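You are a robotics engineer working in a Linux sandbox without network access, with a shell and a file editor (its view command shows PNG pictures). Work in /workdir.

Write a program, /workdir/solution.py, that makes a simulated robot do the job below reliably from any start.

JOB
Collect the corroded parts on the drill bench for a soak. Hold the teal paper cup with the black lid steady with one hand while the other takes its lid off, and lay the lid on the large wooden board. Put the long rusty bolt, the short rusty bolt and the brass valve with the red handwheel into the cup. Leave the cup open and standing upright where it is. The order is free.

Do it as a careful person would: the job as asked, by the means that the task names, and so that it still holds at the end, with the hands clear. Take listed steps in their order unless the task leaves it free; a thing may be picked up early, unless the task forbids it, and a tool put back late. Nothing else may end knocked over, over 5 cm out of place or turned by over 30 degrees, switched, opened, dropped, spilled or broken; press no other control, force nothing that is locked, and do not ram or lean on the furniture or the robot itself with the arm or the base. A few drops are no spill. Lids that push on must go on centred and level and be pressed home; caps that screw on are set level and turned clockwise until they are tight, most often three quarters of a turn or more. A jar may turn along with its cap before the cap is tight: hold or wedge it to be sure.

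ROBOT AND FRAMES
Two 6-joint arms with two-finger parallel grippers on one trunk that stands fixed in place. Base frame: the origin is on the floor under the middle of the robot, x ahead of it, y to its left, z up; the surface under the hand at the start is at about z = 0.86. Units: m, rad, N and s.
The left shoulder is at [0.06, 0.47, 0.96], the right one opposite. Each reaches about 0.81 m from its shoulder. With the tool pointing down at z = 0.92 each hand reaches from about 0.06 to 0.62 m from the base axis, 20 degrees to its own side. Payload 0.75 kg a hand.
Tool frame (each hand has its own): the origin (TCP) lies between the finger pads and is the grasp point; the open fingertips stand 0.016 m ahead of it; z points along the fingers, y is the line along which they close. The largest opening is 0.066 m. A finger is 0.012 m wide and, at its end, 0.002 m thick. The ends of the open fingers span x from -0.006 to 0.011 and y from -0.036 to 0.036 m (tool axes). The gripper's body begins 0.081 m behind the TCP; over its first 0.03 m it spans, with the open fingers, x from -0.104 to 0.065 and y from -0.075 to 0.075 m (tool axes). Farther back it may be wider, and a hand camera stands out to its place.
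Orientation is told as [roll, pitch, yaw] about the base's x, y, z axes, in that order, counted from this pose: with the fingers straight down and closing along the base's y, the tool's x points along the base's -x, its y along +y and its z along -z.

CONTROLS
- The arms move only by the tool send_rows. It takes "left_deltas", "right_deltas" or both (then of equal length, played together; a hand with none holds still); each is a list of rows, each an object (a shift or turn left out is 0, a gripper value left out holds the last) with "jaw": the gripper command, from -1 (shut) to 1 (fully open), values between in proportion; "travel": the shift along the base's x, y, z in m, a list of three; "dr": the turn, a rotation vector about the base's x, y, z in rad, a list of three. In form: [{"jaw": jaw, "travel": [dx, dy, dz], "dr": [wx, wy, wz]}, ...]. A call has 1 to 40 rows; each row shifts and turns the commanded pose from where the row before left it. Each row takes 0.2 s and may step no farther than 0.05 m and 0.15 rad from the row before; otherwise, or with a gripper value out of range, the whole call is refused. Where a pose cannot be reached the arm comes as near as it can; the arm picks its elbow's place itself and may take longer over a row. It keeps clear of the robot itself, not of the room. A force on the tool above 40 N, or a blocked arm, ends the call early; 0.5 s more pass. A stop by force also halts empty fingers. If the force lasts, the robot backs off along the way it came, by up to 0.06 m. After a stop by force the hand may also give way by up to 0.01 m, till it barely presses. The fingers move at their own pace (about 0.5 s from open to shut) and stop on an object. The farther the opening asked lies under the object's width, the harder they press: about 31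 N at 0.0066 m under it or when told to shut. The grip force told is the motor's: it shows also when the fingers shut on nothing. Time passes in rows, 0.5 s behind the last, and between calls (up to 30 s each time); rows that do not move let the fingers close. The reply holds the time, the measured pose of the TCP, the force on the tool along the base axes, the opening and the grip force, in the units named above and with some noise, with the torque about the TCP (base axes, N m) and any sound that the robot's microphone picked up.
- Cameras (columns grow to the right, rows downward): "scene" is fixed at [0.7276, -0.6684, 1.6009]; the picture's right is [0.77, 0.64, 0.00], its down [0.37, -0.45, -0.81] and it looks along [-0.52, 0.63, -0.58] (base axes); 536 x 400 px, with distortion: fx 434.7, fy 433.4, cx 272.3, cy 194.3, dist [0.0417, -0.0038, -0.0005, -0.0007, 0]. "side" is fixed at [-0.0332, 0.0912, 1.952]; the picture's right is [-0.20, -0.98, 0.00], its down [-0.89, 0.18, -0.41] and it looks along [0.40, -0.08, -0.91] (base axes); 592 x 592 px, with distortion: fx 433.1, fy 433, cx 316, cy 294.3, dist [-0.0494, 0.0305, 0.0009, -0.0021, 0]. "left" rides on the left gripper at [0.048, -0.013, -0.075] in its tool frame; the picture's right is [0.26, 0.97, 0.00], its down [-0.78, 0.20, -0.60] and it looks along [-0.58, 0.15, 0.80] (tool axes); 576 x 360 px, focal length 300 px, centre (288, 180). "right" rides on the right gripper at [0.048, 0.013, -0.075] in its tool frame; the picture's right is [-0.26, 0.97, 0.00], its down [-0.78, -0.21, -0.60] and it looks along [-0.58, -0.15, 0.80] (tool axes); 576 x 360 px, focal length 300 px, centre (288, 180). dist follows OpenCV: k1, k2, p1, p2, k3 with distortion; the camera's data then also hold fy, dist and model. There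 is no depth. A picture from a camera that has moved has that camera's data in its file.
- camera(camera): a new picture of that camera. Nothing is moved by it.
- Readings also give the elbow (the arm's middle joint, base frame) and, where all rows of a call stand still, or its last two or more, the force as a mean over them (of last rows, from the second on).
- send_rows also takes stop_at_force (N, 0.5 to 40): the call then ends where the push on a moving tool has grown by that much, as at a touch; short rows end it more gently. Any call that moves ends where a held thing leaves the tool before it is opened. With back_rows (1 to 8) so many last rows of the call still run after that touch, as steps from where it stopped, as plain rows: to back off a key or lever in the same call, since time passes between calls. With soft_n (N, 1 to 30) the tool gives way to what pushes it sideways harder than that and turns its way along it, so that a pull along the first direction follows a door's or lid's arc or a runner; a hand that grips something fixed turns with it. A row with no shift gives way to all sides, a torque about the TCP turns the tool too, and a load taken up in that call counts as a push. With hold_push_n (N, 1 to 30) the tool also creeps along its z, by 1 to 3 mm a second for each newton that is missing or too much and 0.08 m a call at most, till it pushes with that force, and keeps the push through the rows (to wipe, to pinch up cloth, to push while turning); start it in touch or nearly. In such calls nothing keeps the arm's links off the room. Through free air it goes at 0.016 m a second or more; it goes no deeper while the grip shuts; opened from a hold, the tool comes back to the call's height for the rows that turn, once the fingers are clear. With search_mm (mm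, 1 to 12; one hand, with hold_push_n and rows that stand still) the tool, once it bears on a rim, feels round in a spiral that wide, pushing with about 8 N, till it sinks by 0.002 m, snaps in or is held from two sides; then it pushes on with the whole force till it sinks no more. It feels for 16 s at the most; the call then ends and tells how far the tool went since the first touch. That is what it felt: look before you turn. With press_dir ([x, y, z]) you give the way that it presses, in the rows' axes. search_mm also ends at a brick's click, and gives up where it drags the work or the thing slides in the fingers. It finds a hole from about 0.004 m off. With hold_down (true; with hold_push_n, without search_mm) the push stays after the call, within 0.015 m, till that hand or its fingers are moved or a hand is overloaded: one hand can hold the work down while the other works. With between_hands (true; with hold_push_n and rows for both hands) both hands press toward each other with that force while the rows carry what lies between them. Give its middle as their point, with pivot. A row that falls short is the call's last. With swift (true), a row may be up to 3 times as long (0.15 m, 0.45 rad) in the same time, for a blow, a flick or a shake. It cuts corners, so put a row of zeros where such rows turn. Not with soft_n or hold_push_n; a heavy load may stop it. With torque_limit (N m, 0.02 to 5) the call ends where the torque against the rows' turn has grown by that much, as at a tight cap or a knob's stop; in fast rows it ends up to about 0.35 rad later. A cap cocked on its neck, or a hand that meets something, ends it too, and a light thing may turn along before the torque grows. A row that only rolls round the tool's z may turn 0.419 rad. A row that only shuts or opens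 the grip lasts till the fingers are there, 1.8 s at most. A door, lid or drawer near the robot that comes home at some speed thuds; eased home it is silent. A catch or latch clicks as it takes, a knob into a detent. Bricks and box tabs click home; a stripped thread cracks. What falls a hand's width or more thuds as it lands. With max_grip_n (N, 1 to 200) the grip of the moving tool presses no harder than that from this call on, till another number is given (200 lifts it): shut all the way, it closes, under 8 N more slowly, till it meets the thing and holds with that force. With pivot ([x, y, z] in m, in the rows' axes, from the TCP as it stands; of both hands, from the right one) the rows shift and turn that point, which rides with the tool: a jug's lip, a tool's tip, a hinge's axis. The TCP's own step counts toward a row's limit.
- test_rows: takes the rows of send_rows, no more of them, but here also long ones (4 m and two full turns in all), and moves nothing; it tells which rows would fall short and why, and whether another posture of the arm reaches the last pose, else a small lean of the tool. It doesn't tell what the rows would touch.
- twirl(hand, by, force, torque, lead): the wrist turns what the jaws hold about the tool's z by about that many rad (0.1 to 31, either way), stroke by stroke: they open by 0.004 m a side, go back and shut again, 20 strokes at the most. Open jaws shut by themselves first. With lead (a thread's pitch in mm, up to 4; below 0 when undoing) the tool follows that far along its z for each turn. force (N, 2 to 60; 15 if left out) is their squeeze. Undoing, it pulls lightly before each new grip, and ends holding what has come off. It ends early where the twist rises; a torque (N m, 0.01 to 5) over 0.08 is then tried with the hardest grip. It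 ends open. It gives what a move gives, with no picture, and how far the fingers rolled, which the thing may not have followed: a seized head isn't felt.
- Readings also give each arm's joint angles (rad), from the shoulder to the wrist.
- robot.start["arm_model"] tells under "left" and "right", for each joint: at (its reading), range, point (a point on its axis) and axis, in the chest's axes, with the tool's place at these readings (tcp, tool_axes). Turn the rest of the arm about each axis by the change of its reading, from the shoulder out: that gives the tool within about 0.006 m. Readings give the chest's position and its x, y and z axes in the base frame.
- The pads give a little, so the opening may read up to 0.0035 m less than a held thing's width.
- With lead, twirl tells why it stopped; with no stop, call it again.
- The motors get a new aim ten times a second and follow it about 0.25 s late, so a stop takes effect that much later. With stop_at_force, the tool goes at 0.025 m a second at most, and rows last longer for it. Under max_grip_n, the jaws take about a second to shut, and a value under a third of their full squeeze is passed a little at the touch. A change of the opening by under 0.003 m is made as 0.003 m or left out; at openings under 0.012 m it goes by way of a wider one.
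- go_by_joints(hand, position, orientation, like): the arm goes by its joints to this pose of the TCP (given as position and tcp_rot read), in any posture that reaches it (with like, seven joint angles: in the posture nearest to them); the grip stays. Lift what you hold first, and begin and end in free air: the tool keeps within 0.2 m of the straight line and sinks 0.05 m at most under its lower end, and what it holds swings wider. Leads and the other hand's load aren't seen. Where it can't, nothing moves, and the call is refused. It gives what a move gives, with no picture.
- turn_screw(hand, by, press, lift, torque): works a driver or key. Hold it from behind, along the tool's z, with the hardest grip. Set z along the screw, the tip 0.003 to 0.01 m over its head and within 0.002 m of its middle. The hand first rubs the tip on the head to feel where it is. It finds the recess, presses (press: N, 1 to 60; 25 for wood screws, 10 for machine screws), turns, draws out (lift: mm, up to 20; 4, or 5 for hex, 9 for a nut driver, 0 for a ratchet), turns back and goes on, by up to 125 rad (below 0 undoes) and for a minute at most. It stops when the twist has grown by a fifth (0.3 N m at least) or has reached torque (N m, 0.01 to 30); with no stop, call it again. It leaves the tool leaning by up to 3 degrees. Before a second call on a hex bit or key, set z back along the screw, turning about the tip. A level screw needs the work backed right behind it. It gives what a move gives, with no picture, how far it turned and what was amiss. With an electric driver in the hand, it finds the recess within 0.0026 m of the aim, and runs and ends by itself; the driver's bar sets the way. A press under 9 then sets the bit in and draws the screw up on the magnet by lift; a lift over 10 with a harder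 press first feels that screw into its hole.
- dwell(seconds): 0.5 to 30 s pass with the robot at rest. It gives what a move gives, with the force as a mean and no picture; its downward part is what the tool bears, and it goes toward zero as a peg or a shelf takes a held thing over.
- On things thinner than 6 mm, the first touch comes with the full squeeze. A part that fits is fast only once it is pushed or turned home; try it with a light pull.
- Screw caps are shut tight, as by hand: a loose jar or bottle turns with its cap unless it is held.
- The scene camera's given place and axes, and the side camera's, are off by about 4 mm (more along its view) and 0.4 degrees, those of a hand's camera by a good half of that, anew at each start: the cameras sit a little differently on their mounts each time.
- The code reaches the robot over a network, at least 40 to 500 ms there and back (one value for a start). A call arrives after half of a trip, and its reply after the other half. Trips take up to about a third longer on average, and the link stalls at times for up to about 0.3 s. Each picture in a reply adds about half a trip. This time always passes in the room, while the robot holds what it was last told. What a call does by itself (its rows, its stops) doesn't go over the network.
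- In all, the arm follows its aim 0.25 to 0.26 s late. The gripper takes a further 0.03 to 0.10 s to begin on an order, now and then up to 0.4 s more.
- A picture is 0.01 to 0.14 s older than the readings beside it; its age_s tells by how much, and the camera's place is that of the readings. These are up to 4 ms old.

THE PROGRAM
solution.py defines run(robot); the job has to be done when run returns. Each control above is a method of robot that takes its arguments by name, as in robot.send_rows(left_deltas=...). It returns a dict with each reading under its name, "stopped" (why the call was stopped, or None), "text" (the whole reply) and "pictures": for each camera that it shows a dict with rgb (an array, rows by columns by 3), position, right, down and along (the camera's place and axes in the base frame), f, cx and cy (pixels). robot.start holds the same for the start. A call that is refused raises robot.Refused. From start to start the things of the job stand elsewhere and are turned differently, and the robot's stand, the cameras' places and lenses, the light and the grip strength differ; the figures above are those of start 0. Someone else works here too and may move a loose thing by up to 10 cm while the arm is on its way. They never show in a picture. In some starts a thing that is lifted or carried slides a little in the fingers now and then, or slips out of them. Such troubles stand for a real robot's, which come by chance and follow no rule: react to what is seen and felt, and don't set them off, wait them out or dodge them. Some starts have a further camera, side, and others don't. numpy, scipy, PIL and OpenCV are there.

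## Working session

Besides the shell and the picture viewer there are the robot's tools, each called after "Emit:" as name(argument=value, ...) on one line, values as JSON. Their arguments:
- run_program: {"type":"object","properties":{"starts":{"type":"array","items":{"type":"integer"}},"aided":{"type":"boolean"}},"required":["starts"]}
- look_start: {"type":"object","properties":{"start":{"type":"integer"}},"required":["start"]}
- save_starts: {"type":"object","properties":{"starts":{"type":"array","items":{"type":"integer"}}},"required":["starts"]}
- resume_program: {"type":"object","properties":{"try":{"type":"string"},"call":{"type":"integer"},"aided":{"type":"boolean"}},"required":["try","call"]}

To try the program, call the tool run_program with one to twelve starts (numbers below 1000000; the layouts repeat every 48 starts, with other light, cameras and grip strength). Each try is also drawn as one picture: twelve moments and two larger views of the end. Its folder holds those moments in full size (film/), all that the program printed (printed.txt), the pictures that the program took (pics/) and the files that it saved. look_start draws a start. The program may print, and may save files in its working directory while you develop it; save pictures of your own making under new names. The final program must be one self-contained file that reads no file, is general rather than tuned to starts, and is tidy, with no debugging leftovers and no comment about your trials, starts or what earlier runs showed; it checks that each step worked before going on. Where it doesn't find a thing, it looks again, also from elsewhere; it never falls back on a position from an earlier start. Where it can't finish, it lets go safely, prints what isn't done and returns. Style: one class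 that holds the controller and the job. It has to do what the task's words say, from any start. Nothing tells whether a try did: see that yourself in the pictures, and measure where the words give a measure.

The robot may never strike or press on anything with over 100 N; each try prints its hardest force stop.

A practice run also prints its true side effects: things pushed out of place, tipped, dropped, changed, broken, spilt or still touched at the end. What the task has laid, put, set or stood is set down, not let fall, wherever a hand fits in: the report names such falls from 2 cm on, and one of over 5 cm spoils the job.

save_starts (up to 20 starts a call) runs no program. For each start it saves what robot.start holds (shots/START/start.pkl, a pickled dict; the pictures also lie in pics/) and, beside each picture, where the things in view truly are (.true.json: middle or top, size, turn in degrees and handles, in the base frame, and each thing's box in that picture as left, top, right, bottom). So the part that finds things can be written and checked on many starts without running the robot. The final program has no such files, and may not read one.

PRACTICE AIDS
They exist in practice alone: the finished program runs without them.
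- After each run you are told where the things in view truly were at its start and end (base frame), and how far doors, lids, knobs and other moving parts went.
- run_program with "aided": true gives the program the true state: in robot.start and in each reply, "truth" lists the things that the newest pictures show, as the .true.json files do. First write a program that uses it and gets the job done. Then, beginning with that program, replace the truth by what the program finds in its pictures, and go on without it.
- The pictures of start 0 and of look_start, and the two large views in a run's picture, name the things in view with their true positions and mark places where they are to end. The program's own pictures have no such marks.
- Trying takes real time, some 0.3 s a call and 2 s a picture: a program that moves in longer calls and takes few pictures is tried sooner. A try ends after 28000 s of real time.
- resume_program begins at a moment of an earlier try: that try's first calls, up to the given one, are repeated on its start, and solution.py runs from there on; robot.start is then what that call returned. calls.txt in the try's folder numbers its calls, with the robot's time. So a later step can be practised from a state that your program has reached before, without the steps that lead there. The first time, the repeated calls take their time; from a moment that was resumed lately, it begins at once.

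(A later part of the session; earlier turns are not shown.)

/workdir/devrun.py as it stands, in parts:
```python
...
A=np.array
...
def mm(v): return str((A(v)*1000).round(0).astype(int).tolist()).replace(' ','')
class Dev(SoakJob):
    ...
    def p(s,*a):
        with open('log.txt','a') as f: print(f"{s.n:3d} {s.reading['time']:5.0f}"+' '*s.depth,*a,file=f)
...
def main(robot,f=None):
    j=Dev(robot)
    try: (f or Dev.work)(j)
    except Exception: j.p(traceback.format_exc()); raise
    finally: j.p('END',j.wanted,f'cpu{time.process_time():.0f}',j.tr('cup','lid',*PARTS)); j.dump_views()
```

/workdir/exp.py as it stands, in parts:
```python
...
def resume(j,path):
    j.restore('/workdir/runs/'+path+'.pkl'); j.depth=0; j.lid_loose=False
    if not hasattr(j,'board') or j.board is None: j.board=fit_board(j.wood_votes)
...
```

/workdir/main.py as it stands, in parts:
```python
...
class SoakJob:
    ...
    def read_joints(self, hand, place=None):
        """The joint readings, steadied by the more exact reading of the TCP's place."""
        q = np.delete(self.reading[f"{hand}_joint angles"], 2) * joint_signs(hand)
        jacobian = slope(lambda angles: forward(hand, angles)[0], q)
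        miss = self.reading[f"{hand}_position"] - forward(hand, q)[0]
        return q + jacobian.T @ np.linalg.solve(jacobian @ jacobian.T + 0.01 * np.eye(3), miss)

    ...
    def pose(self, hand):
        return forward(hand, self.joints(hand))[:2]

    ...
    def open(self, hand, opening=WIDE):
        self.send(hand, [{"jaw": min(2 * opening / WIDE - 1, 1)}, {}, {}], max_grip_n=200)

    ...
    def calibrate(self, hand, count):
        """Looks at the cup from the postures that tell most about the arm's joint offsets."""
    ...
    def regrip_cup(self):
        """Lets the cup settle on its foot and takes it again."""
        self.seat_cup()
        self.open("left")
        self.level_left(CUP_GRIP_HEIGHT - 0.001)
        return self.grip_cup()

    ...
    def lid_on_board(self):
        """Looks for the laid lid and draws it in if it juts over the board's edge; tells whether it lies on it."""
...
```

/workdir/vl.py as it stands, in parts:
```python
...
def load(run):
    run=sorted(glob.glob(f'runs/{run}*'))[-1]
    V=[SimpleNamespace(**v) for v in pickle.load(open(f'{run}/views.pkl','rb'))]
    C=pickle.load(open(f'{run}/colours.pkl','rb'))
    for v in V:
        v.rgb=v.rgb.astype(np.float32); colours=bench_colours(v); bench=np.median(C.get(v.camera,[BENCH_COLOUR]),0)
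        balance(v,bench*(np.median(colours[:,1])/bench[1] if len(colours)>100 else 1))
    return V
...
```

```bash
cd /workdir && cat src/c_things.py; cat devrun.py; cat exp.py; cat lg2.sh; ls; ls runs* | tail -30
```

```text
def on_map(view, mask, height):
    """A view's mask as it falls on the bench's map at a height; hidden cells are left out."""
    pixels = project(view, MAP + (height - TABLE) * UP).astype(np.float32)
    steep = view.place[2] - height > 0.4 * norm(MAP[..., :2] - view.place[:2])
    return steep & (cv2.remap((mask & (view.hidden == 0)).astype(np.uint8), pixels, None, cv2.INTER_NEAREST) > 0)


def closed(mask, gap):
    """A mask on the map with its gaps up to this width filled."""
    return cv2.morphologyEx(mask.astype(np.uint8), cv2.MORPH_CLOSE, np.ones((int(gap / CELL) | 1,) * 2)) > 0


def opened(mask, width):
    """A mask on the map without what is narrower than this."""
    return ~closed(~mask, width)


def wood_evidence(view):
    """For each cell of the map: 1 if the view shows a piece of wood on it, -1 if bare bench, else 0."""
    wood = np.all([closed(on_map(view, view.wood, z), 0.02) for z in (TABLE + 0.003, BOARD_TOP)], axis=0)
    pale = view.bench & (view.red - view.blue < 0.1)
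    bare = on_map(view, pale, TABLE) | on_map(view, pale, BOARD_TOP)
    return np.where(wood & (MAP[..., 0] > view.edge + 0.02), 1.0, -1.0 * bare)


def fit_board(votes):
    """How far each cell of the map lies inside the board that fits the votes best; None if none does."""
    def inside(offsets, angle):
        return (BOARD_SIZE / 2 - np.abs(offsets @ about_z(angle)[:2, :2])).min(-1)

    votes, fits = np.sign(votes), []
    for angle in np.arange(18) * np.pi / 18:
        depth = inside(CELL * np.moveaxis(np.mgrid[-45:46, -45:46], 0, -1), angle)
        within, around = (cv2.filter2D(votes, -1, kernel / kernel.sum(), borderType=cv2.BORDER_CONSTANT)
                          for kernel in (depth > 0, (depth <= 0) & (depth > -0.02)))
        best = np.unravel_index((within - 0.5 * around).argmax(), votes.shape)
        fits.append((within[best] - 0.5 * around[best], within[best], MAP[best][:2], angle))
    _, share, middle, angle = max(fits, key=lambda fit: fit[0])
    return inside(MAP[..., :2] - middle, angle) if share > 0.45 else None


def distances(mask):
    """How far each cell of the map lies inside a mask (m)."""
    return CELL * cv2.distanceTransform(np.pad(mask, 1, "edge").astype(np.uint8), cv2.DIST_L2, 5)[1:-1, 1:-1]


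def map_value(field, points):
    cells = np.clip(np.round((points[..., :2] - MAP[0, 0, :2]) / CELL).astype(int), 0, np.array(field.shape) - 1)
    return field[cells[..., 0], cells[..., 1]]


def drill_evidence(view):
    """How much more dark than bright bench the drill's outline would cover at each of its places (m2)."""
    votes = ((1.0 * view.grey - (view.bench & (view.light > -0.3))) * (view.hidden == 0))[::4, ::4]
    ground = at_height(view, 4 * np.argwhere(np.ones_like(votes))[:, ::-1], TABLE)
    on_bench = (depth_in(view, ground) > 0) & np.all(np.abs(ground[:, :2] - [0.57, 0.5]) < [0.24, 0.6], 1)
    votes *= on_bench.reshape(votes.shape)
    corners = np.array([list(product(*box.reshape(2, 3).T)) for box in DRILL[:3]])
    covered = [votes[reduce(paint_hull, boxes, np.zeros(votes.shape, np.uint8)) > 0].sum()
               for boxes in project(view, DRILL_PLACES[:, None, None] + corners) / 4]
    return covered * (4 * norm(DRILL_PLACES + TABLE * UP - view.place) / view.lens[0, 0]) ** 2


def cover(view, balls, pixels):
    """How much of each pixel the balls cover."""
    radii = balls[:, 3] * view.lens[0, 0] / np.maximum(depth_in(view, balls[:, :3]), 0.02)
    offsets = pixels[:, None] - project(view, balls[:, :3])
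    return np.clip(radii + 0.5 - np.sqrt(np.einsum("ijk,ijk->ij", offsets, offsets)), 0, 1)


def fit_part(view, guesses):
    """Moves the best of the guessed parts till its outline covers the most of its colours.

    Shares of that outline's area: found is on those colours, missed on bare ground, beside left out.
    """
    name, middle = guesses[0].name, np.r_[guesses[0].place, guesses[0].support + 0.015]
    scale = view.lens[0, 0] / max(depth_in(view, middle), 0.05)
    steps = np.arange(-0.13 * scale, 0.13 * scale, max(1, round(0.0018 * scale)))
    pixels = np.round(project(view, middle) + np.stack(np.meshgrid(steps, steps), -1).reshape(-1, 2))
    reach = np.vstack([part_balls(guess) for guess in guesses]) + [0, 0, 0, 0.018]
    pixels = pixels[cover(view, reach[::1 + len(reach) // 60], pixels).max(1) > 0]
    free = view.hidden == 0
    colours = (view.brass, view.wheel) if name == "valve" else (view.rust,)
    inside = at_height(view, pixels, middle[2])[:, 0] - view.edge
    match = np.stack([sample(colour & free, pixels) * (inside > -0.025) for colour in colours], -1)
    ground = np.maximum(sample(view.bench | view.wood, pixels), inside < 0.015)
    ground *= sample(free, pixels) * (1 - match.max(1))
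    wheel = PARTS[name].balls[:, 2] > 0.03

    def rated(part, way=0.0, angle=0.0):
        part = SimpleNamespace(**{**vars(part), "place": part.place + way, "heading": part.heading + angle})
        covered = cover(view, part_balls(part), pixels)
        rim = covered[:, wheel].max(1, initial=0)
        body = covered[:, ~wheel].max(1) * (1 - rim)
        sums = (body @ match.max(1) + rim @ match[:, -1], body @ ground + rim @ (ground + match[:, 0]),
                (1 - body - rim) @ match.max(1))
        part.found, part.missed, part.beside = np.array(sums) / ((body + rim).sum() + 1e-6)
        part.score = sums[0] - sums[1]
        return part

    def refined(part):
        for step in (0.006, 0.003, 0.0015, 0.0007):
            for _ in range(6):
                along = step * level(part.heading)[:2]
                moves = ((along, 0), (along[::-1] * [-1, 1], 0), (0 * along, step / 0.03))
                best = max((rated(part, sign * way, sign * by) for way, by in moves for sign in (1, -1)), key=score)
                if best.score <= part.score:
                    break
                part = best
        return part

    score = attrgetter("score")
    part = max(map(refined, sorted(map(rated, guesses), key=score)[-3:]), key=score)
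    ring = cover(view, part_balls(part) + [0, 0, 0, 0.01], pixels).max(1) - cover(view, part_balls(part), pixels).max(1)
    part.clear = ring @ ground / (ring.sum() + 1e-6)
    if name != "valve":
        ends = cover(view, part_balls(part)[[0, -1]] + np.outer([-0.015, 0.018], [*level(part.heading), 0]), pixels)
        part.clear = min(part.clear, 0.2 + (ground @ ends / (ends.sum(0) + 1e-6)).min())
    least, most = (0.5, 0.4) if name == "valve" else (0.7, 0.2)
    if norm(part.place - view.cup[:2]) < 0.1 and part.found > least + 0.12 and part.beside < 0.3:
        part.clear = 1.0                        # the cup hides and shades the ground beside it
    part.whole = min(part.found, part.clear) > least and part.missed < most and part.beside < 0.5
    part.near = view.hand is not None
    return part


def fit_hold(view, name, hold, place, axes):
    """A held part's origin and axes in the tool frame, as it has turned and slid between the fingers."""
    warm = (view.red - view.blue > 0.08) & ~view.teal
    votes = [2 * mask - 1 for mask in (warm, warm & (view.red + view.blue > 0.05))]
    ring, pads = level(np.arange(12) * np.pi / 6), 0.008 * UP
    drums = [(np.roll(np.vstack([radius * ring + end * UP for end in ends]), axis + 1, 1), reddish)
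             for axis, *ends, radius, reddish in PARTS[name].drums]

    def moved(by):
        pivot = about_y(by[1] / 0.04)
        return pivot @ (hold[0] - pads) + pads + by * [1, 0, 1], pivot @ hold[1]

    def score(by):
        (origin, own_axes), masks = moved(by), np.zeros((2, *warm.shape), np.uint8)
        for points, reddish in drums:
            paint_hull(masks[int(reddish)], project(view, place + (origin + points @ own_axes.T) @ axes.T))
        return votes[0][masks[0] > masks[1]].sum() + votes[1][masks[1] > 0].sum() - 30000 * norm(by * [1, 0.5, 1])

    best = max(np.array(list(product((-0.01, 0, 0.01), np.arange(-0.03, 0.061, 0.01), (-0.005, 0, 0.005)))), key=score)
    for step in np.repeat((0.004, 0.002, 0.001), 3):
        best = max(best + step * np.array(list(product((0, 1, -1), repeat=3))), key=score)
    return moved(best)


def patches(view, mask, least, most):
    """The pixels of each patch of a mask that lies on the bench and is of about this area (m2)."""
    pixels = np.argwhere(mask & (view.hidden == 0))[:, ::-1]
    if not len(pixels):
        return
    places = at_height(view, pixels, TABLE + 0.015)
    depths, mask = depth_in(view, places), np.zeros_like(mask)
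    steep = view.place[2] - TABLE > 0.45 * norm(places - view.place)
    keep = steep & (depths > 0) & (places[:, 0] > view.edge - 0.025)
    pixels, places, depths = pixels[keep], places[keep], depths[keep]
    mask[pixels[:, 1], pixels[:, 0]] = True
    labels = cv2.connectedComponents(grown(mask, 1).astype(np.uint8))[1][pixels[:, 1], pixels[:, 0]]
    for label in np.flatnonzero(np.bincount(labels) > 8):
        own = labels == label
        x, y, _ = places[own].mean(0)
        if least < np.sum((depths[own] / view.lens[0, 0]) ** 2) < most and view.edge < x < 0.8 and abs(y) < 0.68:
            yield pixels[own]


def rust_patches(view, off_wheel, least):
    """The patches of rust, which is redder than wood in the shade, some pixels off the valve's wheel."""
    return [pixels for pixels in patches(view, view.rust & ~grown(view.wheel, off_wheel), least, 0.003)
            if np.median(sample(view.red + view.blue, pixels)) > (0.1 if view.hand else 0.07)]


def find_parts(view, names, wood):
    """The best fit of each of these parts that a view shows as a whole, on the bench or on the wood."""
    def guess(name, place, heading, roll=0.0):
        return SimpleNamespace(name=name, place=place[:2], heading=heading, roll=roll, support=support)

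    def support_of(pixels):
        return BOARD_TOP if map_value(wood, at_height(view, pixels.mean(0), BOARD_TOP + 0.01)[0]) > 0.01 else TABLE

    fits = []
    for pixels in rust_patches(view, 2, 0.0003) if set(names) - {"valve"} else ():
        support = support_of(pixels)
        points = at_height(view, pixels, support + 0.008)
        along = np.linalg.svd(points - points.mean(0), full_matrices=False)[2][0]
        first, last = np.percentile((points - points.mean(0)) @ along, [1, 99])
        name, half = ("long bolt", 0.054) if last - first > 0.092 else ("short bolt", 0.039)
        if name in names and 0.05 < last - first < 0.14:
            fits.append(fit_part(view, [guess(name, points.mean(0) + by * along, heading_of(along) + flip)
                                        for by in (first + half, last - half) for flip in (0, np.pi)]))
    for pixels in patches(view, view.wheel, 0.00005, 0.002) if "valve" in names else ():
        support, guesses = support_of(pixels), []
        for heading, roll in product(np.arange(12) * np.pi / 6, PARTS["valve"].rolls):
            origin, axes = part_pose(guess("valve", np.zeros(2), heading, roll))
            hub = origin + 0.038 * axes[:, 2]
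            guesses.append(guess("valve", at_height(view, pixels.mean(0), hub[2])[0] - hub, heading, roll))
        fits.append(fit_part(view, guesses))
    return {fit.name: fit for fit in sorted(fits, key=lambda fit: fit.found - fit.missed - fit.beside) if fit.whole}


def find_traces(view, names, wood):
    """Places on the bench that show the colours of these parts."""
    found = chain(patches(view, view.wheel, 0.00015, 0.003) if "valve" in names else (),
                  rust_patches(view, 4, 0.00015) if set(names) - {"valve"} else ())
    places = [at_height(view, pixels.mean(0), TABLE + 0.02)[0, :2] for pixels in found]
    return [place for place in places
            if place[0] < 0.7 and abs(place[1] + 0.1) < 0.5 and map_value(wood, place) < -0.02]


def find_lid(view, near):
    """The middle of the lid if a view shows it lying within 6 cm of a place, else None.

    It is told by the round edge of its top and by that top being smooth and colder in colour than paper.
    """
    cells = 0.001 * np.dstack(np.mgrid[-110:111, -110:111, :1])
    pixels = project(view, near + cells + LID_HEIGHT * UP)
    rise = np.array(np.gradient(sample(view.light, pixels)))
    rise /= np.hypot(np.hypot(*rise), 0.03)
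    radius, (x, y, _) = norm(cells[60:-60, 60:-60]), np.moveaxis(unit(cells[60:-60, 60:-60]), -1, 0)

    def mean(image, where, weight=1.0):
        return cv2.filter2D(image.astype(float), -1, weight * where / where.sum())[50:-50, 50:-50]

    ring = np.abs(radius - LID_TOP) < 0.001
    edge = mean(rise[0] ** 2, ring, x * x) + mean(rise[0] * rise[1], ring, 2 * x * y) + mean(rise[1] ** 2, ring, y * y)
    plain = mean(sample(view.cold, pixels) * (1 - np.sum(rise ** 2, 0)), radius < LID_TOP - 0.005)
    best = np.unravel_index((edge + 2 * plain).argmax(), edge.shape)
    return near + cells[50:-50, 50:-50][best] if edge[best] > 0.6 and plain[best] > 0.45 else None


def through_mouth(view, cup):
    """The pixels that look into the cup, and the area that each covers there (m2)."""
    mouth = on_cup(cup, np.arange(16) * np.pi / 8, CUP_RIM, 0.04)
    depth = depth_in(view, on_cup(cup, 0, CUP_RIM / 2, 0))
    return paint_hull(np.zeros_like(view.hidden), project(view, mouth)) > 0, (depth / view.lens[0, 0]) ** 2


def count_in_cup(view, cup):
    """How many valves and how many bolts a view shows in the cup."""
    inside, area = through_mouth(view, cup)
    rust = cv2.morphologyEx(np.uint8(inside & view.brown & ~grown(view.wheel, 3)), cv2.MORPH_OPEN, np.ones((3, 3)))
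    sizes = area * cv2.connectedComponentsWithStats(rust, connectivity=4)[2][1:, 4]
    return int(area * np.sum(inside & view.brass) > 0.0002), np.sum(sizes > 0.00005)
"""dev wrapper: builds the program from src/ and adds logging against the truth"""
import glob,pickle,time,traceback,sys
exec(compile(''.join(open(f).read() for f in sorted(glob.glob('/workdir/src/[a-y]_*.py'))),'/workdir/main.py','exec'))
open('/workdir/main.py','w').write(''.join(open(f).read() for f in sorted(glob.glob('/workdir/src/[a-z]_*.py'))))
np.set_printoptions(precision=4,suppress=True,linewidth=220)
A=np.array
SHORT={'paper coffee cup':'cup','cup lid':'lid','oak board':'board','long rusty bolt':'long bolt','short rusty bolt':'short bolt','tarnished brass valve':'valve'}
def mm(v): return str((A(v)*1000).round(0).astype(int).tolist()).replace(' ','')
class Dev(SoakJob):
    def __init__(s,robot):
        s.truth={}; s.n=0; s.depth=0; s.keep=[]; s.watch=()
        if 'pictures' not in robot.start or 'scene' not in robot.start['pictures']: robot.start['pictures']={'scene':None,'side':None}
        s.take(robot.start); super().__init__(robot)
    def take(s,r):
        for t in r.get('truth',[]): s.truth[SHORT.get(t['name'],t['name'])]=t
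    def p(s,*a):
        with open('log.txt','a') as f: print(f"{s.n:3d} {s.reading['time']:5.0f}"+' '*s.depth,*a,file=f)
    def tr(s,*names): return ' '.join(f"{n}{mm(s.truth[n]['centre'])}y{s.truth[n]['yaw']:.0f}t{s.truth[n]['tilt']}" for n in names or ('cup','lid') if n in s.truth)
    def show(s,h,tag=''):
        p,R=s.pose(h); s.p(tag,h[0],mm(p),'F',np.round(s.reading[h+'_contact_force'],0),'op',s.opening(h),s.reading[h+'_grasp_force'],s.tr(*s.watch))
    def call(s,control,**k):
        try: r=super().call(control,**k)
        except s.robot.Refused as e: s.p('REFUSED',control,e,*([np.degrees(s.joints(k['hand'])).round(),np.degrees(np.delete(k['like'],2)*joint_signs(k['hand'])).round()] if 'hand' in k else [])); raise
        s.n+=1; s.take(r)
        extra=[l for l in r['text'].split('\n') if not l.startswith(('left_','right_','time','chest','stops so far')) and 'joints allow' not in l and control!='camera']
        if extra or r['stopped']: s.p('NOTE',control,(r['stopped'] or '')[:50],[e[:50] for e in extra if 'stopped' not in e],*([mm(s.pose(k['hand'])[0]),np.degrees(s.joints(k['hand'])).round(),s.reading[k['hand']+'_contact_force']] if 'hand' in k else []))
        s.track(control)
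        return r
    def track(s,control):
        name=s.watch[1] if len(s.watch)>1 else 'lid'; t=s.truth.get(name)
        for h in SIDE:
            if t and s.opening(h)<.034 and s.reading[h+'_grasp_force']>5:
                p,R=s.pose(h); c=(A(t['centre'])-p)@R
                if norm(c)<.1 and (getattr(s,'inhand',None) is None or norm(c-s.inhand)>.009): s.inhand=c; s.p('inhand',name,control,mm(c),'op',s.opening(h),s.reading[h+'_grasp_force'],'dip',round(np.degrees(np.arcsin(-R[2,2]))),'xup',round(R[2,0],2),'t',t['tilt'])
    def look(s,camera,picture=None):
        v=super().look(camera,picture); v.camera=camera; v.n=s.n; v.truth=dict(s.truth); return v
    def sight_cup(s,v,*a):
        c=s.cup; ok=super().sight_cup(v,*a)
        if a: s.p('BACKED z',mm(s.pose('left')[0][2]-TABLE),'lead',mm(norm(s.cup[:2]-s.pose('left')[0][:2])))
        s.p('sight',v.camera,ok,norm(s.cup-c)>.02,mm(on_cup(s.cup,0,.0785,0)),np.degrees(s.cup[3:]).round(1),s.tr('cup')); return ok
    def cal(s):
        for h in SIDE:
            e=s.errors(h); sd=np.sqrt(np.diag(s.doubt))[ARM_STATE[h]]; s.p('cal',h,np.degrees(e[:6]).round(2),(e[6:9]*1000).round(1),'sd',np.degrees(sd[:6]).round(2),(sd[6:9]*1000).round(1))
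    def dump(s,name='snap'):
        d={k:v for k,v in vars(s).items() if k not in('robot','views','keep') and not callable(v)}; d['reading']={k:v for k,v in s.reading.items() if k!='pictures'}
        pickle.dump(d,open(name+'.pkl','wb'))
    def restore(s,path):
        d=pickle.load(open(path,'rb')); d.pop('reading'); vars(s).update(d)
    def dump_views(s):
        for v in s.views: s.place_view(v)
        pickle.dump(s.colours,open('colours.pkl','wb'))
        pickle.dump([{k:(x.astype(np.uint8) if k=='rgb' else x) for k,x in vars(v).items() if k not in('light','red','blue','teal','bench','wood','grey','cold','brown','rust','brass','wheel')} for v in s.views],open('views.pkl','wb'))
def _short(x):
    if isinstance(x,SimpleNamespace): return '{'+' '.join(f'{k}={v:.2f}' for k,v in vars(x).items() if k in('end','roll','tilt','lean','heading') )+'}' if not hasattr(x,'rgb') else 'view'
    if isinstance(x,np.ndarray): return mm(x) if x.size<4 else '..'
    return '' if callable(x) else str(x)
def _wrap(n):
    f=getattr(SoakJob,n)
    def g(s,*a,**k):
        if n=='pick': s.watch=('cup',a[1])
        elif n in('take_lid','lay_lid','hold_cup','move_cup'): s.watch=()
        s.depth+=1; t0=time.process_time(); n0=s.n
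        try: r=f(s,*a,**k)
        finally: s.depth-=1
        if s.n>n0 or r is False or r is None: s.p(f'<{n}({",".join(map(_short,a))})',_short(r),f'from {n0}',s.tr(*s.watch) if n not in('look_at','survey','calibrate','rest') else '')
        if n=='lies_in_cup': s.p('INCUP',s.views[-1].n,round(np.degrees(s.wheel)),*[k[0]+mm((A(s.truth[k]['centre'])-s.truth['cup']['centre']+[0,0,.941])@about_z(s.wheel))+f"y{s.truth[k]['yaw']:.0f}t{s.truth[k]['tilt']}" for k in PARTS if (k==a[0] or k not in s.wanted) and k in s.truth])
        if n=='calibrate' and a[0]=='right' and a[1]>1: s.cal()
        if n in('prepare',): s.p('drill',mm(s.drill),s.truth.get('drill press table',{}).get('centre')); s.dump('prep')
        if n in('hold_cup','bring_cup_in_reach','open_cup','collect') and s.n>n0: s.dump(f'snap{s.n}')
        return r
    setattr(Dev,n,g)
for _n in 'prepare calibrate survey find_board look_at hold_cup release_cup move_cup regrip_cup bring_cup_in_reach take_lid lay_lid lid_on_board open_cup pick put_in_cup free_from_part hand_for collect rest leave_cup lies_in_cup draw_lid cup_stays'.split(): _wrap(_n)
def _notice(s,v):
    old=dict(s.parts); SoakJob.notice(s,v); out=[]
    for n in PARTS:
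        p=s.parts.get(n); t=s.truth.get(n)
        if p is not old.get(n):
            if p is None: out.append(n[0]+':LOST'); continue
            a=(np.degrees(p.heading)-t['yaw'])%360-180 if t else 0
            if n=='valve': a=(a+90)%180-90
            out.append(f"{n[0]}:{mm(p.place-t['centre'][:2]) if t else '?'}{a:.0f}d"+(f' r{p.roll:.0f}' if p.roll else '')+f' f{p.found:.2f}m{p.missed:.2f}b{p.beside:.2f}c{p.clear:.2f}')
    v.noticed=(s.cup,s.cup_height,old); s.p('notice',v.camera,f'w{s.wood.max():.3f}',*out)
Dev.notice=_notice
def _stays(s,g):
    h=g.hand; old=s.load[h].copy(); r=SoakJob.hold_stays(s,g); v=s.views[-1]; v.tag='hover'; v.name=g.name; v.load=old; v.tool=s.pose(h)
    s.p('hover' if r else 'SLID',g.name,mm(norm(s.load[h]-old).max()),'dip',np.degrees(np.arcsin(-np.cos(g.end)*g.hold[1][2,0])).round(),'q',np.degrees(s.joints(h)[2:5]).round(),'F',norm(s.reading[h+'_contact_force']).round())
    return r
Dev.hold_stays=_stays
def _into(s):
    v=SoakJob.look_into_cup(s)
    if v: v.tag='incup'; v.cup=s.cup; v.wheel_heading=s.wheel; s.p('shows',v.camera,*count_in_cup(v,s.cup),mm(v.place-on_cup(s.cup,0,CUP_RIM,0)),'cold',(v.cold&(v.light<-.25))[through_mouth(v,s.cup)[0]].mean().round(2))
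    return v
Dev.look_into_cup=_into
def _gbj(s,h,q):
    if s.load[h] is not None:
        xs=[(lambda p,R,_:(p+R@s.load[h][:,:3].mean(0)))(*forward(h,k)) for k in np.linspace(s.joints(h),q,8)]; k=min(xs,key=lambda p:p[0])
        if k[0]<.30: s.p('OFFBENCH',mm(k))
    return SoakJob.go_by_joints(s,h,q)
Dev.go_by_joints=_gbj
def _close(s,h,*a):
    r=SoakJob.close(s,h,*a); s.show(h,'closed'); return r
Dev.close=_close
def _attempt(s,step,*a):
    try: return step(*a)
    except Exception: s.p('ERROR',traceback.format_exc()[-900:]); print('ERROR in',step); return False
Dev.attempt=_attempt
def main(robot,f=None):
    j=Dev(robot)
    try: (f or Dev.work)(j)
    except Exception: j.p(traceback.format_exc()); raise
    finally: j.p('END',j.wanted,f'cpu{time.process_time():.0f}',j.tr('cup','lid',*PARTS)); j.dump_views()
from devrun import *
def resume(j,path):
    j.restore('/workdir/runs/'+path+'.pkl'); j.depth=0; j.lid_loose=False
    if not hasattr(j,'board') or j.board is None: j.board=fit_board(j.wood_votes)
def verbose(j):
    p0,R0=j.pose('left')
    for n in ('glide','open','close'):
        def w(h,*a,_f=getattr(j,n),_n=n,**k):
            r=_f(h,*a,**k)
            p,R=j.pose(h); tip=p+TIP*R[:,2]-j.opening(h)/2*R[:,1]*np.sign(R[2,1]); d=tip-on_cup(j.cup,0,CUP_RIM,0)
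            j.p(_n,r,f'tip r{norm(d[:2])*1000:.1f} b{np.degrees(heading_of(d)):.0f} z{d[2]*1000:.1f}',j.opening(h),j.reading[h+'_grasp_force'],j.tr(),'L',mm(j.pose('left')[0]-p0),np.degrees(turn_between(R0,j.pose('left')[1])).round(1),j.opening('left')); return r
        setattr(j,n,w)
def goto(j,h,q):
    place,axes,_=forward(h,q)
    try:
        j.robot.go_by_joints
        r=j.call("go_by_joints", hand=h, position=place.tolist(),orientation=Rotation.from_matrix(axes @ TOOL_DOWN).as_euler("xyz").tolist(),like=np.insert(q * joint_signs(h), 2, 0).tolist())
        j.p('went',np.degrees(q).round(),np.degrees(j.read_joints(h)).round()); return True
    except j.robot.Refused: return False
def trace_left(j):
    f0=j.follow
    def st(tag):
        q=j.read_joints('left'); p,R=j.pose('left'); h=heading_of(R[:,2])
        j.p(tag,'z',round(1000*(p[2]-TABLE),1),'lead',round(1000*(j.cup[:3]-p)@level(h),1),'aside',round(1000*(j.cup[:3]-p)@level(h+np.pi/2),1),'q',(1000*q[:3]).round(),'aim-q',(1000*(j.aim['left']-q)).round(),'F',np.round(j.reading['left_contact_force']),j.opening('left'))
    def fo(h,path,**k):
        r=f0(h,path,**k)
        if h=='left' and j.pose(h)[0][2]<TABLE+.045: st(f'>{1000*(forward(h,path[-1])[0][2]-TABLE):.0f}')
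        return r
    j.follow=fo; j.st=st
def quick(j):
    views=[j.look(c,j.reading['pictures'][c]) for c in j.cameras+list(SIDE)]
    j.find_drill(); j.find_cup(views); j.calibrate('left',4); j.calibrate_camera('left'); j.rest('left'); j.find_drill()
#!/bin/bash
# lg2.sh N: only the unusual lines of the last N logs
for r in $(ls -d runs/* | tail -$1); do echo "== $r $(tail -1 $r/printed.txt)"; grep -E "NOTE.*(stopped|thud|short|snap)|BACKED|ERROR|END|<pick.* None|<move_cup|SLID|<take_lid.*False|<draw_lid|<lay_lid.*False|<put_in_cup.*False|<lies_in_cup.*False|<survey.*False|<hold_cup.*False|<hand_for.*(None|left)|<calibrate.*False|<cup_stays.*False|<lid_on_board.*False" $r/log.txt | sed -E 's/  +/ /g; s/ from [0-9]+//; s/\{[^}]*\}//' | sed -E '/END/! s/ cup\[[^ ]*//' | cut -c1-${W:-175}; done
__pycache__
bundle.pkl
cands.pkl
crop.py
devrun.py
dots.pkl
dv.py
e1.py
e2.py
e3.py
e4.py
e5.py
e6.py
ed.py
exp.py
fing.py
fing2.py
fitcone.py
incup.pkl
k0.txt
k1.txt
kin.py
lg.sh
lg2.sh
lib.py
lidviews.pkl
lv.py
main.py
mont.py
old_e_job_push.py
p1.py
p2.py
p3.py
p4.py
p5.py
p6.py
p7.py
p8.py
p9.py
pics
runs
shots
solution.py
src
start0
stub.py
summ.py
t1.py
t10.py
t11.py
t12.py
t13.py
t14.py
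t15.py
t16.py
t17.py
t18.py
t19.py
t2.py
t20.py
t21.py
t22.py
t23.py
t24.py
t25.py
t26.py
t27.py
t28.py
t29.py
t3.py
t30.py
t31.py
t32.py
t33.py
t34.py
t35.py
t36.py
t37.py
t38.py
t4.py
t41.py
t42.py
t43.py
t5.py
t50.py
t51.py
t52.py
t53.py
t54.py
t55.py
t56.py
t57.py
t6.py
t60.py
t61.py
t62.py
t63.py
t64.py
t65.py
t7.py
t8.py
t9.py
top.py
view
vis.py
vl.py
vv.py
061_start126
061_start127
061_start129
061_start130
061_start134
061_start136
061_start137
061_start138
061_start139
061_start141
062_start126
063_start126
063_start138
064_start126
064_start136
064_start138
064_start141
065_start136
066_start144
066_start145
066_start146
066_start147
066_start148
066_start149
066_start150
066_start151
066_start152
066_start153
066_start154
066_start155
```

```bash
cd /workdir && tail -42 runs/066_start148/log.txt | cut -c1-220; grep -n "move_cup" runs/066_start148/log.txt | cut -c1-200
```

```text
293   559   <calibrate(left,1) False from 281 
298   568   sight left False False [502,77,941] [0. 0.] cup[507,115,898]y-117t85
303   575    sight left False False [511,74,941] [0. 0.] cup[525,159,897]y-130t85
306   581    sight left False False [511,74,941] [0. 0.] cup[525,159,897]y-130t85
309   586    sight left False False [511,74,941] [0. 0.] cup[525,159,897]y-130t85
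312   591    sight left False False [511,74,941] [0. 0.] cup[525,159,897]y-130t85
312   591   <calibrate(left,1) False from 300 
317   600   sight left False False [511,74,941] [0. 0.] cup[525,159,897]y-130t85
322   608    sight left False False [541,108,941] [0. 0.] cup[525,159,897]y-130t85
325   614    sight left False False [541,108,941] [0. 0.] cup[525,159,897]y-130t85
328   619    sight left False False [541,108,941] [0. 0.] cup[525,159,897]y-130t85
331   624    sight left False False [541,108,941] [0. 0.] cup[525,159,897]y-130t85
331   624   <calibrate(left,1) False from 319 
337   635   sight left False False [541,108,941] [0. 0.] cup[524,155,898]y-124t85
342   643    sight left False False [539,104,941] [0. 0.] cup[520,144,897]y-118t85
345   648    sight left False False [539,104,941] [0. 0.] cup[520,144,897]y-118t85
348   654    sight left False False [539,104,941] [0. 0.] cup[520,144,897]y-118t85
351   659    sight left False False [539,104,941] [0. 0.] cup[520,144,897]y-118t85
351   659   <calibrate(left,1) False from 339 
356   667   sight left False False [539,104,941] [0. 0.] cup[520,144,897]y-118t85
361   674    sight left False False [533,94,941] [0. 0.] cup[525,159,897]y-132t85
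364   680    sight left False False [533,94,941] [0. 0.] cup[525,159,897]y-132t85
367   685    sight left False False [533,94,941] [0. 0.] cup[525,159,897]y-132t85
370   690    sight left False False [533,94,941] [0. 0.] cup[525,159,897]y-132t85
370   690   <calibrate(left,1) False from 358 
375   699   sight left False False [533,94,941] [0. 0.] cup[525,158,897]y-130t85
380   706    sight left False False [541,108,941] [0. 0.] cup[525,158,897]y-129t85
383   712    sight left False False [541,108,941] [0. 0.] cup[525,158,897]y-129t85
386   717    sight left False False [541,108,941] [0. 0.] cup[525,158,897]y-129t85
389   722    sight left False False [541,108,941] [0. 0.] cup[525,158,897]y-129t85
389   722   <calibrate(left,1) False from 377 
389   722  <hold_cup() False from 274 cup[525,158,897]y-129t85 lid[607,-102,898]y-174t0
389   722  <release_cup() None from 389 cup[525,158,897]y-129t85 lid[607,-102,898]y-174t0
390   722  sight left False False [541,108,941] [0. 0.] cup[525,158,897]y-129t85
393   728   sight left False False [541,108,941] [0. 0.] cup[525,158,897]y-129t85
396   733   sight left False False [541,108,941] [0. 0.] cup[525,158,897]y-129t85
399   738   sight left False False [541,108,941] [0. 0.] cup[525,158,897]y-129t85
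402   744   sight left False False [541,108,941] [0. 0.] cup[525,158,897]y-129t85
402   744  <calibrate(left,1) False from 390 
406   752  <rest(left) True from 402 
406   752 <leave_cup() False from 260 cup[525,158,897]y-129t85 lid[607,-102,898]y-174t0
406   752 END [] cpu123 cup[525,158,897]y-129t85 lid[607,-102,898]y-174t0 valve[498,167,891]y-19t1 long bolt[501,146,883]y-22t83 short bolt[500,188,883]y-16t106
35: 92   165   <move_cup(..) True from 75 cup[463,118,941]y-112t0 lid[462,118,1032]y-112t0
107:265   508  <move_cup([array([0.4732, 0.1462])]) False from 265 cup[466,119,942]y-111t0 lid[607,-102,898]y-174t0
```

```bash
cd /workdir && sed -n 245,275p runs/066_start148/calls.txt | cut -c1-260; ls runs/066_start148 runs/066_start148/film
```

```text
245 468.0 s send_rows
246 470.3 s send_rows
247 471.8 s go_by_joints
248 473.4 s dwell
249 474.8 s send_rows
250 476.3 s send_rows
251 476.9 s camera
252 480.6 s send_rows
253 482.4 s send_rows
254 485.9 s send_rows
255 487.8 s send_rows
256 490.0 s go_by_joints
257 492.9 s send_rows
258 495.3 s send_rows
259 496.9 s dwell
260 497.4 s camera
261 500.9 s send_rows
262 502.8 s go_by_joints
263 504.6 s go_by_joints
264 506.4 s go_by_joints
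265 508.0 s dwell
266 510.2 s send_rows
267 512.3 s send_rows
268 515.0 s send_rows
269 517.7 s send_rows
270 520.4 s send_rows
271 522.7 s send_rows
272 523.2 s camera
273 526.6 s send_rows
274 528.5 s send_rows
275 530.1 s send_rows
runs/066_start148:
calls.txt
colours.pkl
film
film.png
log.txt
pics
prep.pkl
printed.txt
snap138.pkl
snap185.pkl
snap219.pkl
snap260.pkl
snap389.pkl
snap75.pkl
snap99.pkl
solution.py
views.pkl

runs/066_start148/film:
00_0s.png
01_38s.png
02_79s.png
03_115s.png
04_164s.png
05_224s.png
06_311s.png
07_433s.png
08_566s.png
09_602s.png
10_669s.png
11_752s.png
```

```bash
cd /workdir && sed -n '28,42p;96,122p' runs/066_start148/log.txt | cut -c1-240; head -30 runs/066_start148/printed.txt; ls runs/066_start148/pics | tr '\n' ' '
```

```text
 66   122   sight left True False [471,148,941] [ 0. -0.] cup[474,148,941]y-112t0
 68   126   sight left True False [471,148,941] [ 0. -0.] cup[474,148,941]y-112t0
 70   130   sight left True False [471,148,941] [ 0. -0.] cup[474,148,941]y-112t0
 74   138   closed l [461,154,889] F [-1. -1. -3.] op 0.0579 12.2 cup[474,147,943]y-112t0 lid[474,147,1034]y-112t0
 75   139  <hold_cup() True from 60 cup[474,147,941]y-112t0 lid[474,148,1032]y-112t0
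 90   162     closed l [448,126,888] F [-5.  6.  2.] op 0.0581 11.3 cup[462,119,942]y-112t0 lid[462,119,1033]y-112t0
 92   165    <regrip_cup() True from 80 cup[463,118,941]y-112t0 lid[462,118,1032]y-112t0
 92   165   <move_cup(..) True from 75 cup[463,118,941]y-112t0 lid[462,118,1032]y-112t0
 95   169    sight right True False [459,118,941] [-0.2 -0.3] cup[462,119,941]y-112t0
 99   175    sight right True False [459,118,941] [-0.1 -0.3] cup[463,119,941]y-112t0
 99   175   <calibrate(right,2) True from 92 
 99   175   cal left [-0.05 -0.01 -0.04  0.18  0.73 -0.09] [-0.6  0.   1.2] sd [0.1  0.14 0.15 0.06 0.04 0.19] [0.3 0.2 0.5]
 99   175   cal right [-0.67 -0.16  0.16  1.06  1.63  2.84] [ 1.6 -0.2 -0.9] sd [0.09 0.13 0.17 0.1  0.08 0.21] [0.3 0.3 0.5]
 99   175  <bring_cup_in_reach() True from 75 cup[463,119,941]y-112t0 lid[462,119,1032]y-112t0
105   184   sight right True False [459,118,941] [-0.2 -0.2] cup[463,119,941]y-112t0
241   457   hover short bolt 3 dip 16.0 q [58. 68. 31.] F 8.0
251   476   hover short bolt 4 dip 14.0 q [56. 63. 32.] F 6.0
254   486  <put_in_cup({end=3.14 roll=0.00 tilt=0.25 lean=0.00}) True from 234 cup[466,120,942]y-111t1 short bolt[450,122,905]y140t89
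255   488  <free_from_part() True from 254 cup[466,120,942]y-111t1 short bolt[450,122,906]y139t89
260   497    notice right w0.076
260   497   <look_at([462,120,949],0.24) view from 255 
260   497   shows right 1 2 [-44,-43,155] cold 0.04
260   497  <lies_in_cup(short bolt) True from 255 cup[466,119,942]y-111t1 short bolt[449,122,906]y137t90
260   497  INCUP 260 -112 v[-4,1,911]y62t85 l[8,15,920]y137t89 s[4,-17,905]y137t90
260   497 <collect(short bolt) True from 219 cup[466,119,942]y-111t1 short bolt[449,122,906]y137t90
265   508  <rest(right) True from 260 
265   508  <move_cup([array([0.4732, 0.1462])]) False from 265 cup[466,119,942]y-111t0 lid[607,-102,898]y-174t0
272   523   BACKED z 48 lead 32
272   523   sight left False False [462,120,948] [-3.   2.5] cup[503,109,901]y-118t87
274   528  <release_cup() None from 265 cup[507,115,898]y-117t85 lid[607,-102,898]y-174t0
279   535   sight left False False [462,120,948] [-3.   2.5] cup[507,115,898]y-117t85
284   543    sight left False False [502,77,941] [0. 0.] cup[507,115,898]y-117t85
287   549    sight left False False [502,77,941] [0. 0.] cup[507,115,898]y-117t85
290   554    sight left False False [502,77,941] [0. 0.] cup[507,115,898]y-117t85
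293   559    sight left False False [502,77,941] [0. 0.] cup[507,115,898]y-117t85
293   559   <calibrate(left,1) False from 281 
298   568   sight left False False [502,77,941] [0. 0.] cup[507,115,898]y-117t85
303   575    sight left False False [511,74,941] [0. 0.] cup[525,159,897]y-130t85
306   581    sight left False False [511,74,941] [0. 0.] cup[525,159,897]y-130t85
309   586    sight left False False [511,74,941] [0. 0.] cup[525,159,897]y-130t85
312   591    sight left False False [511,74,941] [0. 0.] cup[525,159,897]y-130t85
312   591   <calibrate(left,1) False from 300 
Not done, or not seen to be: leaving the cup upright in its place
000_left.json 000_left.png 000_right.json 000_right.png 000_scene.json 000_scene.png 000_side.json 000_side.png 006_left.json 006_left.png 012_left.json 012_left.png 021_left.json 021_left.png 026_left.json 026_left.png 038_right.json 038_right.png 048_right.json 048_right.png 054_right.json 054_right.png 061_right.json 061_right.png 062_scene.json 062_scene.png 063_side.json 063_side.png 068_right.json 068_right.png 071_right.json 071_right.png 076_right.json 076_right.png 084_left.json 084_left.png 086_left.json 086_left.png 089_left.json 089_left.png 118_right.json 118_right.png 123_right.json 123_right.png 130_right.json 130_right.png 155_scene.json 155_scene.png 156_side.json 156_side.png 157_right.json 157_right.png 172_right.json 172_right.png 188_right.json 188_right.png 195_right.json 195_right.png 197_right.json 197_right.png 213_right.json 213_right.png 222_right.json 222_right.png 230_right.json 230_right.png 232_right.json 232_right.png 250_right.json 250_right.png 261_right.json 261_right.png 267_right.json 267_right.png 269_right.json 269_right.png 285_right.json 285_right.png 295_right.json 295_right.png 305_right.json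 305_right.png 318_left.json 318_left.png 326_left.json 326_left.png 327_scene.json 327_scene.png 328_side.json 328_side.png 331_left.json 331_left.png 334_left.json 334_left.png 337_left.json 337_left.png 340_left.json 340_left.png 346_left.json 346_left.png 347_scene.json 347_scene.png 348_side.json 348_side.png 351_left.json 351_left.png 354_left.json 354_left.png 357_left.json 357_left.png 360_left.json 360_left.png 366_left.json 366_left.png 367_scene.json 367_scene.png 368_side.json 368_side.png 371_left.json 371_left.png 374_left.json 374_left.png 377_left.json 377_left.png 380_left.json 380_left.png 387_left.json 387_left.png 388_scene.json 388_scene.png 389_side.json 389_side.png 392_left.json 392_left.png 395_left.json 395_left.png 398_left.json 398_left.png 401_left.json 401_left.png 406_left.json 406_left.png 407_scene.json 407_scene.png 408_side.json 408_side.png 411_left.json 411_left.png 414_left.json 414_left.png 417_left.json 417_left.png 420_left.json 420_left.png 425_left.json 425_left.png 426_scene.json 426_scene.png 427_side.json 427_side.png 430_left.json 430_left.png 433_left.json 433_left.png 436_left.json 436_left.png 439_left.json 439_left.png 440_left.json 440_left.png 443_left.json 443_left.png 446_left.json 446_left.png 450_left.json 450_left.png 453_left.json 453_left.png 
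```

View /workdir/runs/066_start148/film.png

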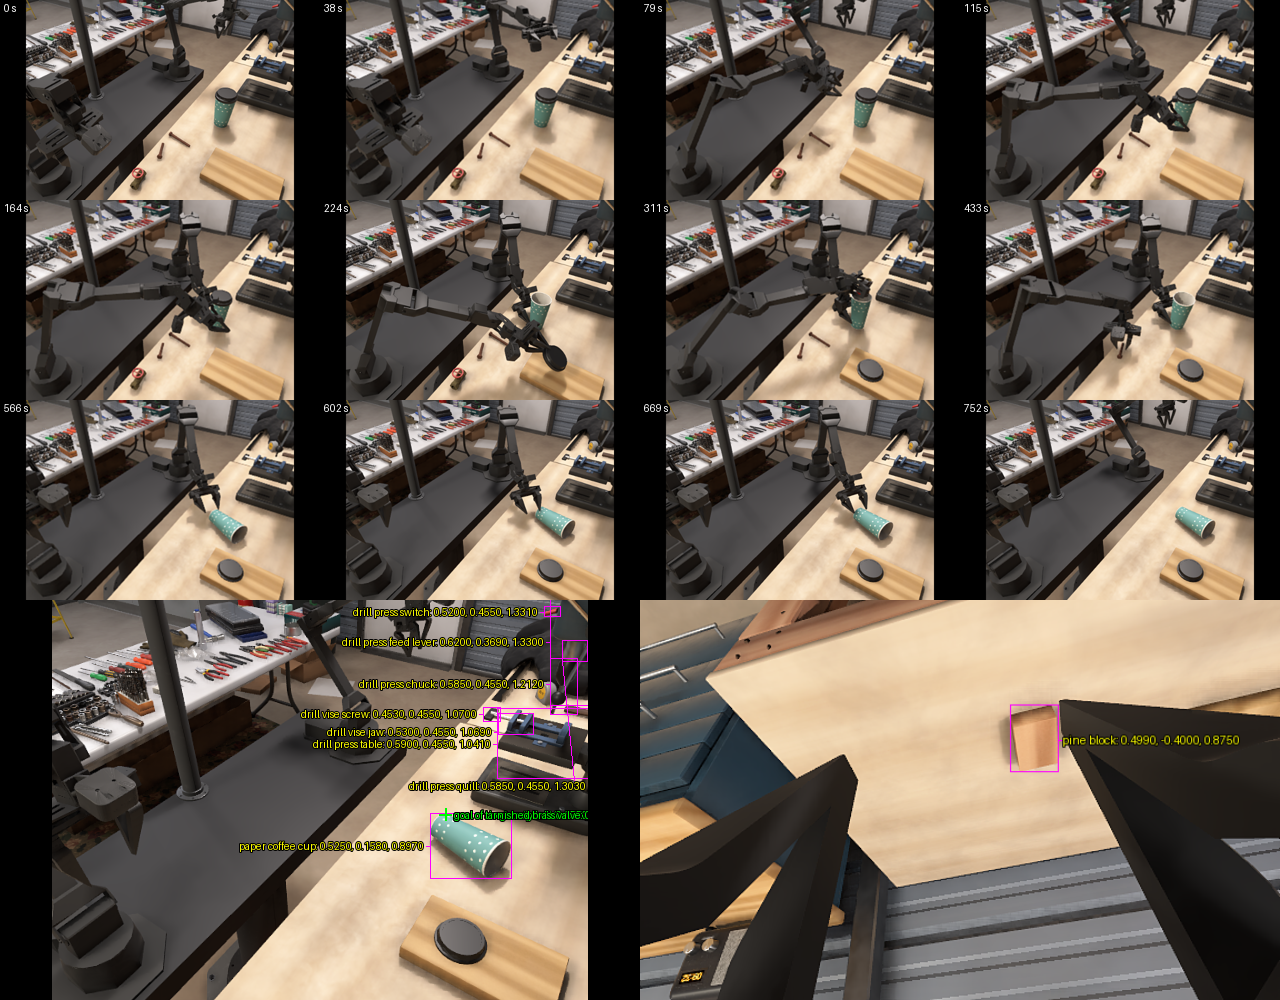

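```bash
cd /workdir && sed -n '42,96p' runs/066_start148/log.txt | cut -c1-200; python - <<'E'
import json
for n in ('089_left','318_left'):
    print(json.load(open(f'runs/066_start148/pics/{n}.json')))
E
```

```text
105   184   sight right True False [459,118,941] [-0.2 -0.2] cup[463,119,941]y-112t0
115   200   NOTE send_rows  ['heard: pop']
120   211   inhand lid send_rows [-9,-5,49] op 0.0156 9.0 dip 12 xup -0.01 t 19
121   212   closed r [452,95,1052] F [-6. -8.  0.] op 0.0156 8.8 cup[463,119,941]y-112t0 lid[474,137,1037]y-118t19
122   215  <take_lid(0) True from 99 cup[463,119,941]y-112t0 lid[472,129,1075]y-117t17
123   218   REFUSED go_by_joints it found no way there; nothing moved [48. 22. 70. 83. 25.  1.] [ 43.  25.  88. 100. -24.  -4.]
126   223   notice scene w0.076
127   223   notice side w0.076
128   223   notice right w0.076
138   245  <lay_lid(0.89) True from 122 cup[463,119,941]y-112t0 lid[607,-102,898]y-174t0
138   245 <open_cup() True from 60 cup[463,119,941]y-112t0 lid[607,-102,898]y-174t0
141   249   notice right w0.076
141   249  <look_at([596,-100,890]) view from 138 
141   249 <lid_on_board() True from 138 cup[463,119,941]y-112t0 lid[607,-102,898]y-174t0
146   257  NOTE send_rows  ['left hand out of reach, approached as far as the a']
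149   262  closed l [450,127,889] F [-1.  5. 18.] op 0.0583 12.0 cup[464,119,942]y-112t1 lid[607,-102,898]y-174t0
153   269 <regrip_cup() True from 141 cup[466,120,949]y-112t4 lid[607,-102,898]y-174t0
156   273  sight right True True [462,120,948] [-3.   2.5] cup[466,120,949]y-112t4
156   273 <calibrate(right,1) True from 153 
162   285   notice right w0.076 v:[-5,2]1d f0.81m0.09b0.12c0.79
164   288   notice right w0.076 v:[-5,1]-2d f0.90m0.03b0.22c0.73
167   296   inhand valve send_rows [-28,6,-1] op 0.031 33.4 dip 76 xup -0.25 t 0
168   297   closed r [331,-284,880] F [ 2.  2. -0.] op 0.031 33.0 cup[465,120,951]y-112t4 valve[340,-310,888]y99t0
170   301  <pick(right,valve) {end=0.00 roll=0.00 tilt=0.25 lean=0.00} from 156 cup[465,120,951]y-112t4 valve[358,-276,974]y99t1
171   304   REFUSED go_by_joints it found no way there; nothing moved [ 46.  19.  82. 128. -47.  11.] [ 50.  29.  64.  84. -14.  70.]
177   316   hover valve 1 dip 16.0 q [49. 45. 22.] F 15.0
180   325  <put_in_cup({end=0.00 roll=0.00 tilt=0.25 lean=0.00}) True from 170 cup[466,120,949]y-112t2 valve[468,122,946]y85t83
181   327  <free_from_part() True from 180 cup[467,120,950]y-112t2 valve[468,122,945]y83t83
185   334    notice right w0.076
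185   334   <look_at([462,120,949],0.24) view from 181 
185   334   shows right 1 0 [-43,-43,151] cold 0.14
185   334  <lies_in_cup(valve) True from 181 cup[467,120,950]y-111t2 valve[469,122,939]y68t83
185   334  INCUP 185 -112 v[-3,1,930]y68t83
185   334 <collect(valve) True from 156 cup[467,120,950]y-111t2 valve[469,122,939]y68t83
192   352   notice right w0.076 l:[-4,-1]-1d f0.89m0.03b0.09c0.23 s:[-3,-1]-2d f0.71m0.01b0.04c0.20
194   356   notice right w0.076 l:[-8,1]1d f0.85m0.03b0.14c0.20 s:[0,-8]-4d f0.33m0.00b0.02c0.16
197   364   inhand long bolt send_rows [3,-1,9] op 0.011 32.9 dip 90 xup 0.01 t 3
198   365   closed r [364,-57,877] F [6. 8. 1.] op 0.011 32.8 cup[467,121,950]y-111t2 long bolt[367,-56,868]y-7t3
200   371  <pick(right,long bolt) {end=3.14 roll=0.00 tilt=0.00 lean=0.00} from 185 cup[467,121,950]y-111t2 long bolt[382,-72,960]y-6t3
201   374   REFUSED go_by_joints it found no way there; nothing moved [  50.   29.   64.  -29.   33. -123.] [  50.   24.   66.  -60.  -23. -126.]
209   386   hover long bolt 6 dip 0.0 q [ 66. -59. -21.] F 8.0
212   397  <put_in_cup({end=3.14 roll=0.00 tilt=0.00 lean=0.00}) True from 200 cup[469,119,948]y-111t3 long bolt[489,111,927]y19t98
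213   399  <free_from_part() True from 212 cup[469,119,948]y-111t3 long bolt[489,111,927]y19t99
219   413    notice right w0.076
219   413   <look_at([462,120,949],0.24) view from 213 
219   413   shows right 1 1 [-44,-44,156] cold 0.08
219   413  <lies_in_cup(long bolt) True from 213 cup[469,119,948]y-111t3 long bolt[489,110,927]y17t99
219   413  INCUP 219 -112 v[-3,0,917]y33t83 l[1,22,920]y17t99
219   413 <collect(long bolt) True from 185 cup[469,119,948]y-111t3 long bolt[489,110,927]y17t99
225   426   notice right w0.076 s:[-4,-2]-2d f0.73m0.03b0.03c0.20
227   429   notice right w0.076 s:[-5,2]-1d f0.91m0.02b0.09c0.20
231   439   inhand short bolt send_rows [-9,5,13] op 0.0108 32.9 dip 76 xup -0.25 t 3
232   440   closed r [323,-139,878] F [5. 8. 0.] op 0.0108 33.2 cup[470,119,948]y-111t4 short bolt[332,-148,868]y113t3
234   445  <pick(right,short bolt) {end=3.14 roll=0.00 tilt=0.25 lean=0.00} from 219 cup[470,118,948]y-111t4 short bolt[346,-135,955]y113t3
241   457   hover short bolt 3 dip 16.0 q [58. 68. 31.] F 8.0
{'position': [0.3521, 0.2082, 0.8809], 'right': [0.4187, 0.8787, -0.2295], 'down': [-0.0464, 0.2731, 0.9608], 'along': [0.9069, -0.3916, 0.1552], 'f': 300.1, 'cx': 288.0, 'cy': 180.0, 'age_s': 0.038}
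{'position': [0.3665, 0.1658, 0.8763], 'right': [0.4141, 0.8345, -0.3635], 'down': [-0.2624, 0.4919, 0.8302], 'along': [0.8715, -0.2484, 0.4227], 'f': 300.1, 'cx': 288.0, 'cy': 180.0, 'age_s': 0.033}
```

```bash
cd /workdir && cat > solution.py <<'E'
import sys; sys.path.insert(0,'/workdir')
from exp import *
def f(j):
    resume(j,'066_start148/snap138'); j.lid_loose=True
    c0=j.call
    def c(control,**k):
        r=c0(control,**k)
        if 'left_deltas' in k:
            j.p('   rows',len(k['left_deltas']),'sum',(1000*sum(A(x.get('travel',[0,0,0])) for x in k['left_deltas'])).round(1),'q',np.degrees(j.read_joints('left')).round(1),'aim',np.degrees(j.aim['left']).round(1),'z',mm(j.pose('left')[0]),'F',np.round(j.reading['left_contact_force']),[l for l in r['text'].split('\n') if 'reach' in l or 'allow' in l])
        return r
    j.call=c
    j.lid_on_board(); j.regrip_cup(); j.calibrate('right',1)
def run(robot): main(robot,f)
E
python - <<'E'
import pickle,numpy as np
d=pickle.load(open('/workdir/runs/066_start148/snap138.pkl','rb'))
print(d['reading']['left_joint angles'],d['aim']['left'])
E
sed -n 138,156p runs/066_start148/calls.txt
```

```text
[0.805, 0.379, 0.0, 2.138, 0.44, -0.538, -0.278] [-0.80533242  0.37868155  2.13813743 -0.44730405 -0.53593801  0.28039491]
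138 245.2 s send_rows
139 247.6 s go_by_joints
140 249.0 s dwell
141 249.3 s camera
142 251.0 s send_rows
143 252.3 s send_rows
144 253.6 s send_rows
145 254.8 s send_rows
146 256.9 s send_rows
147 258.2 s send_rows
148 260.6 s send_rows
149 261.7 s send_rows
150 263.0 s send_rows
151 265.0 s send_rows
152 267.1 s send_rows
153 269.2 s send_rows
154 272.1 s go_by_joints
155 273.4 s dwell
156 273.8 s camera
```

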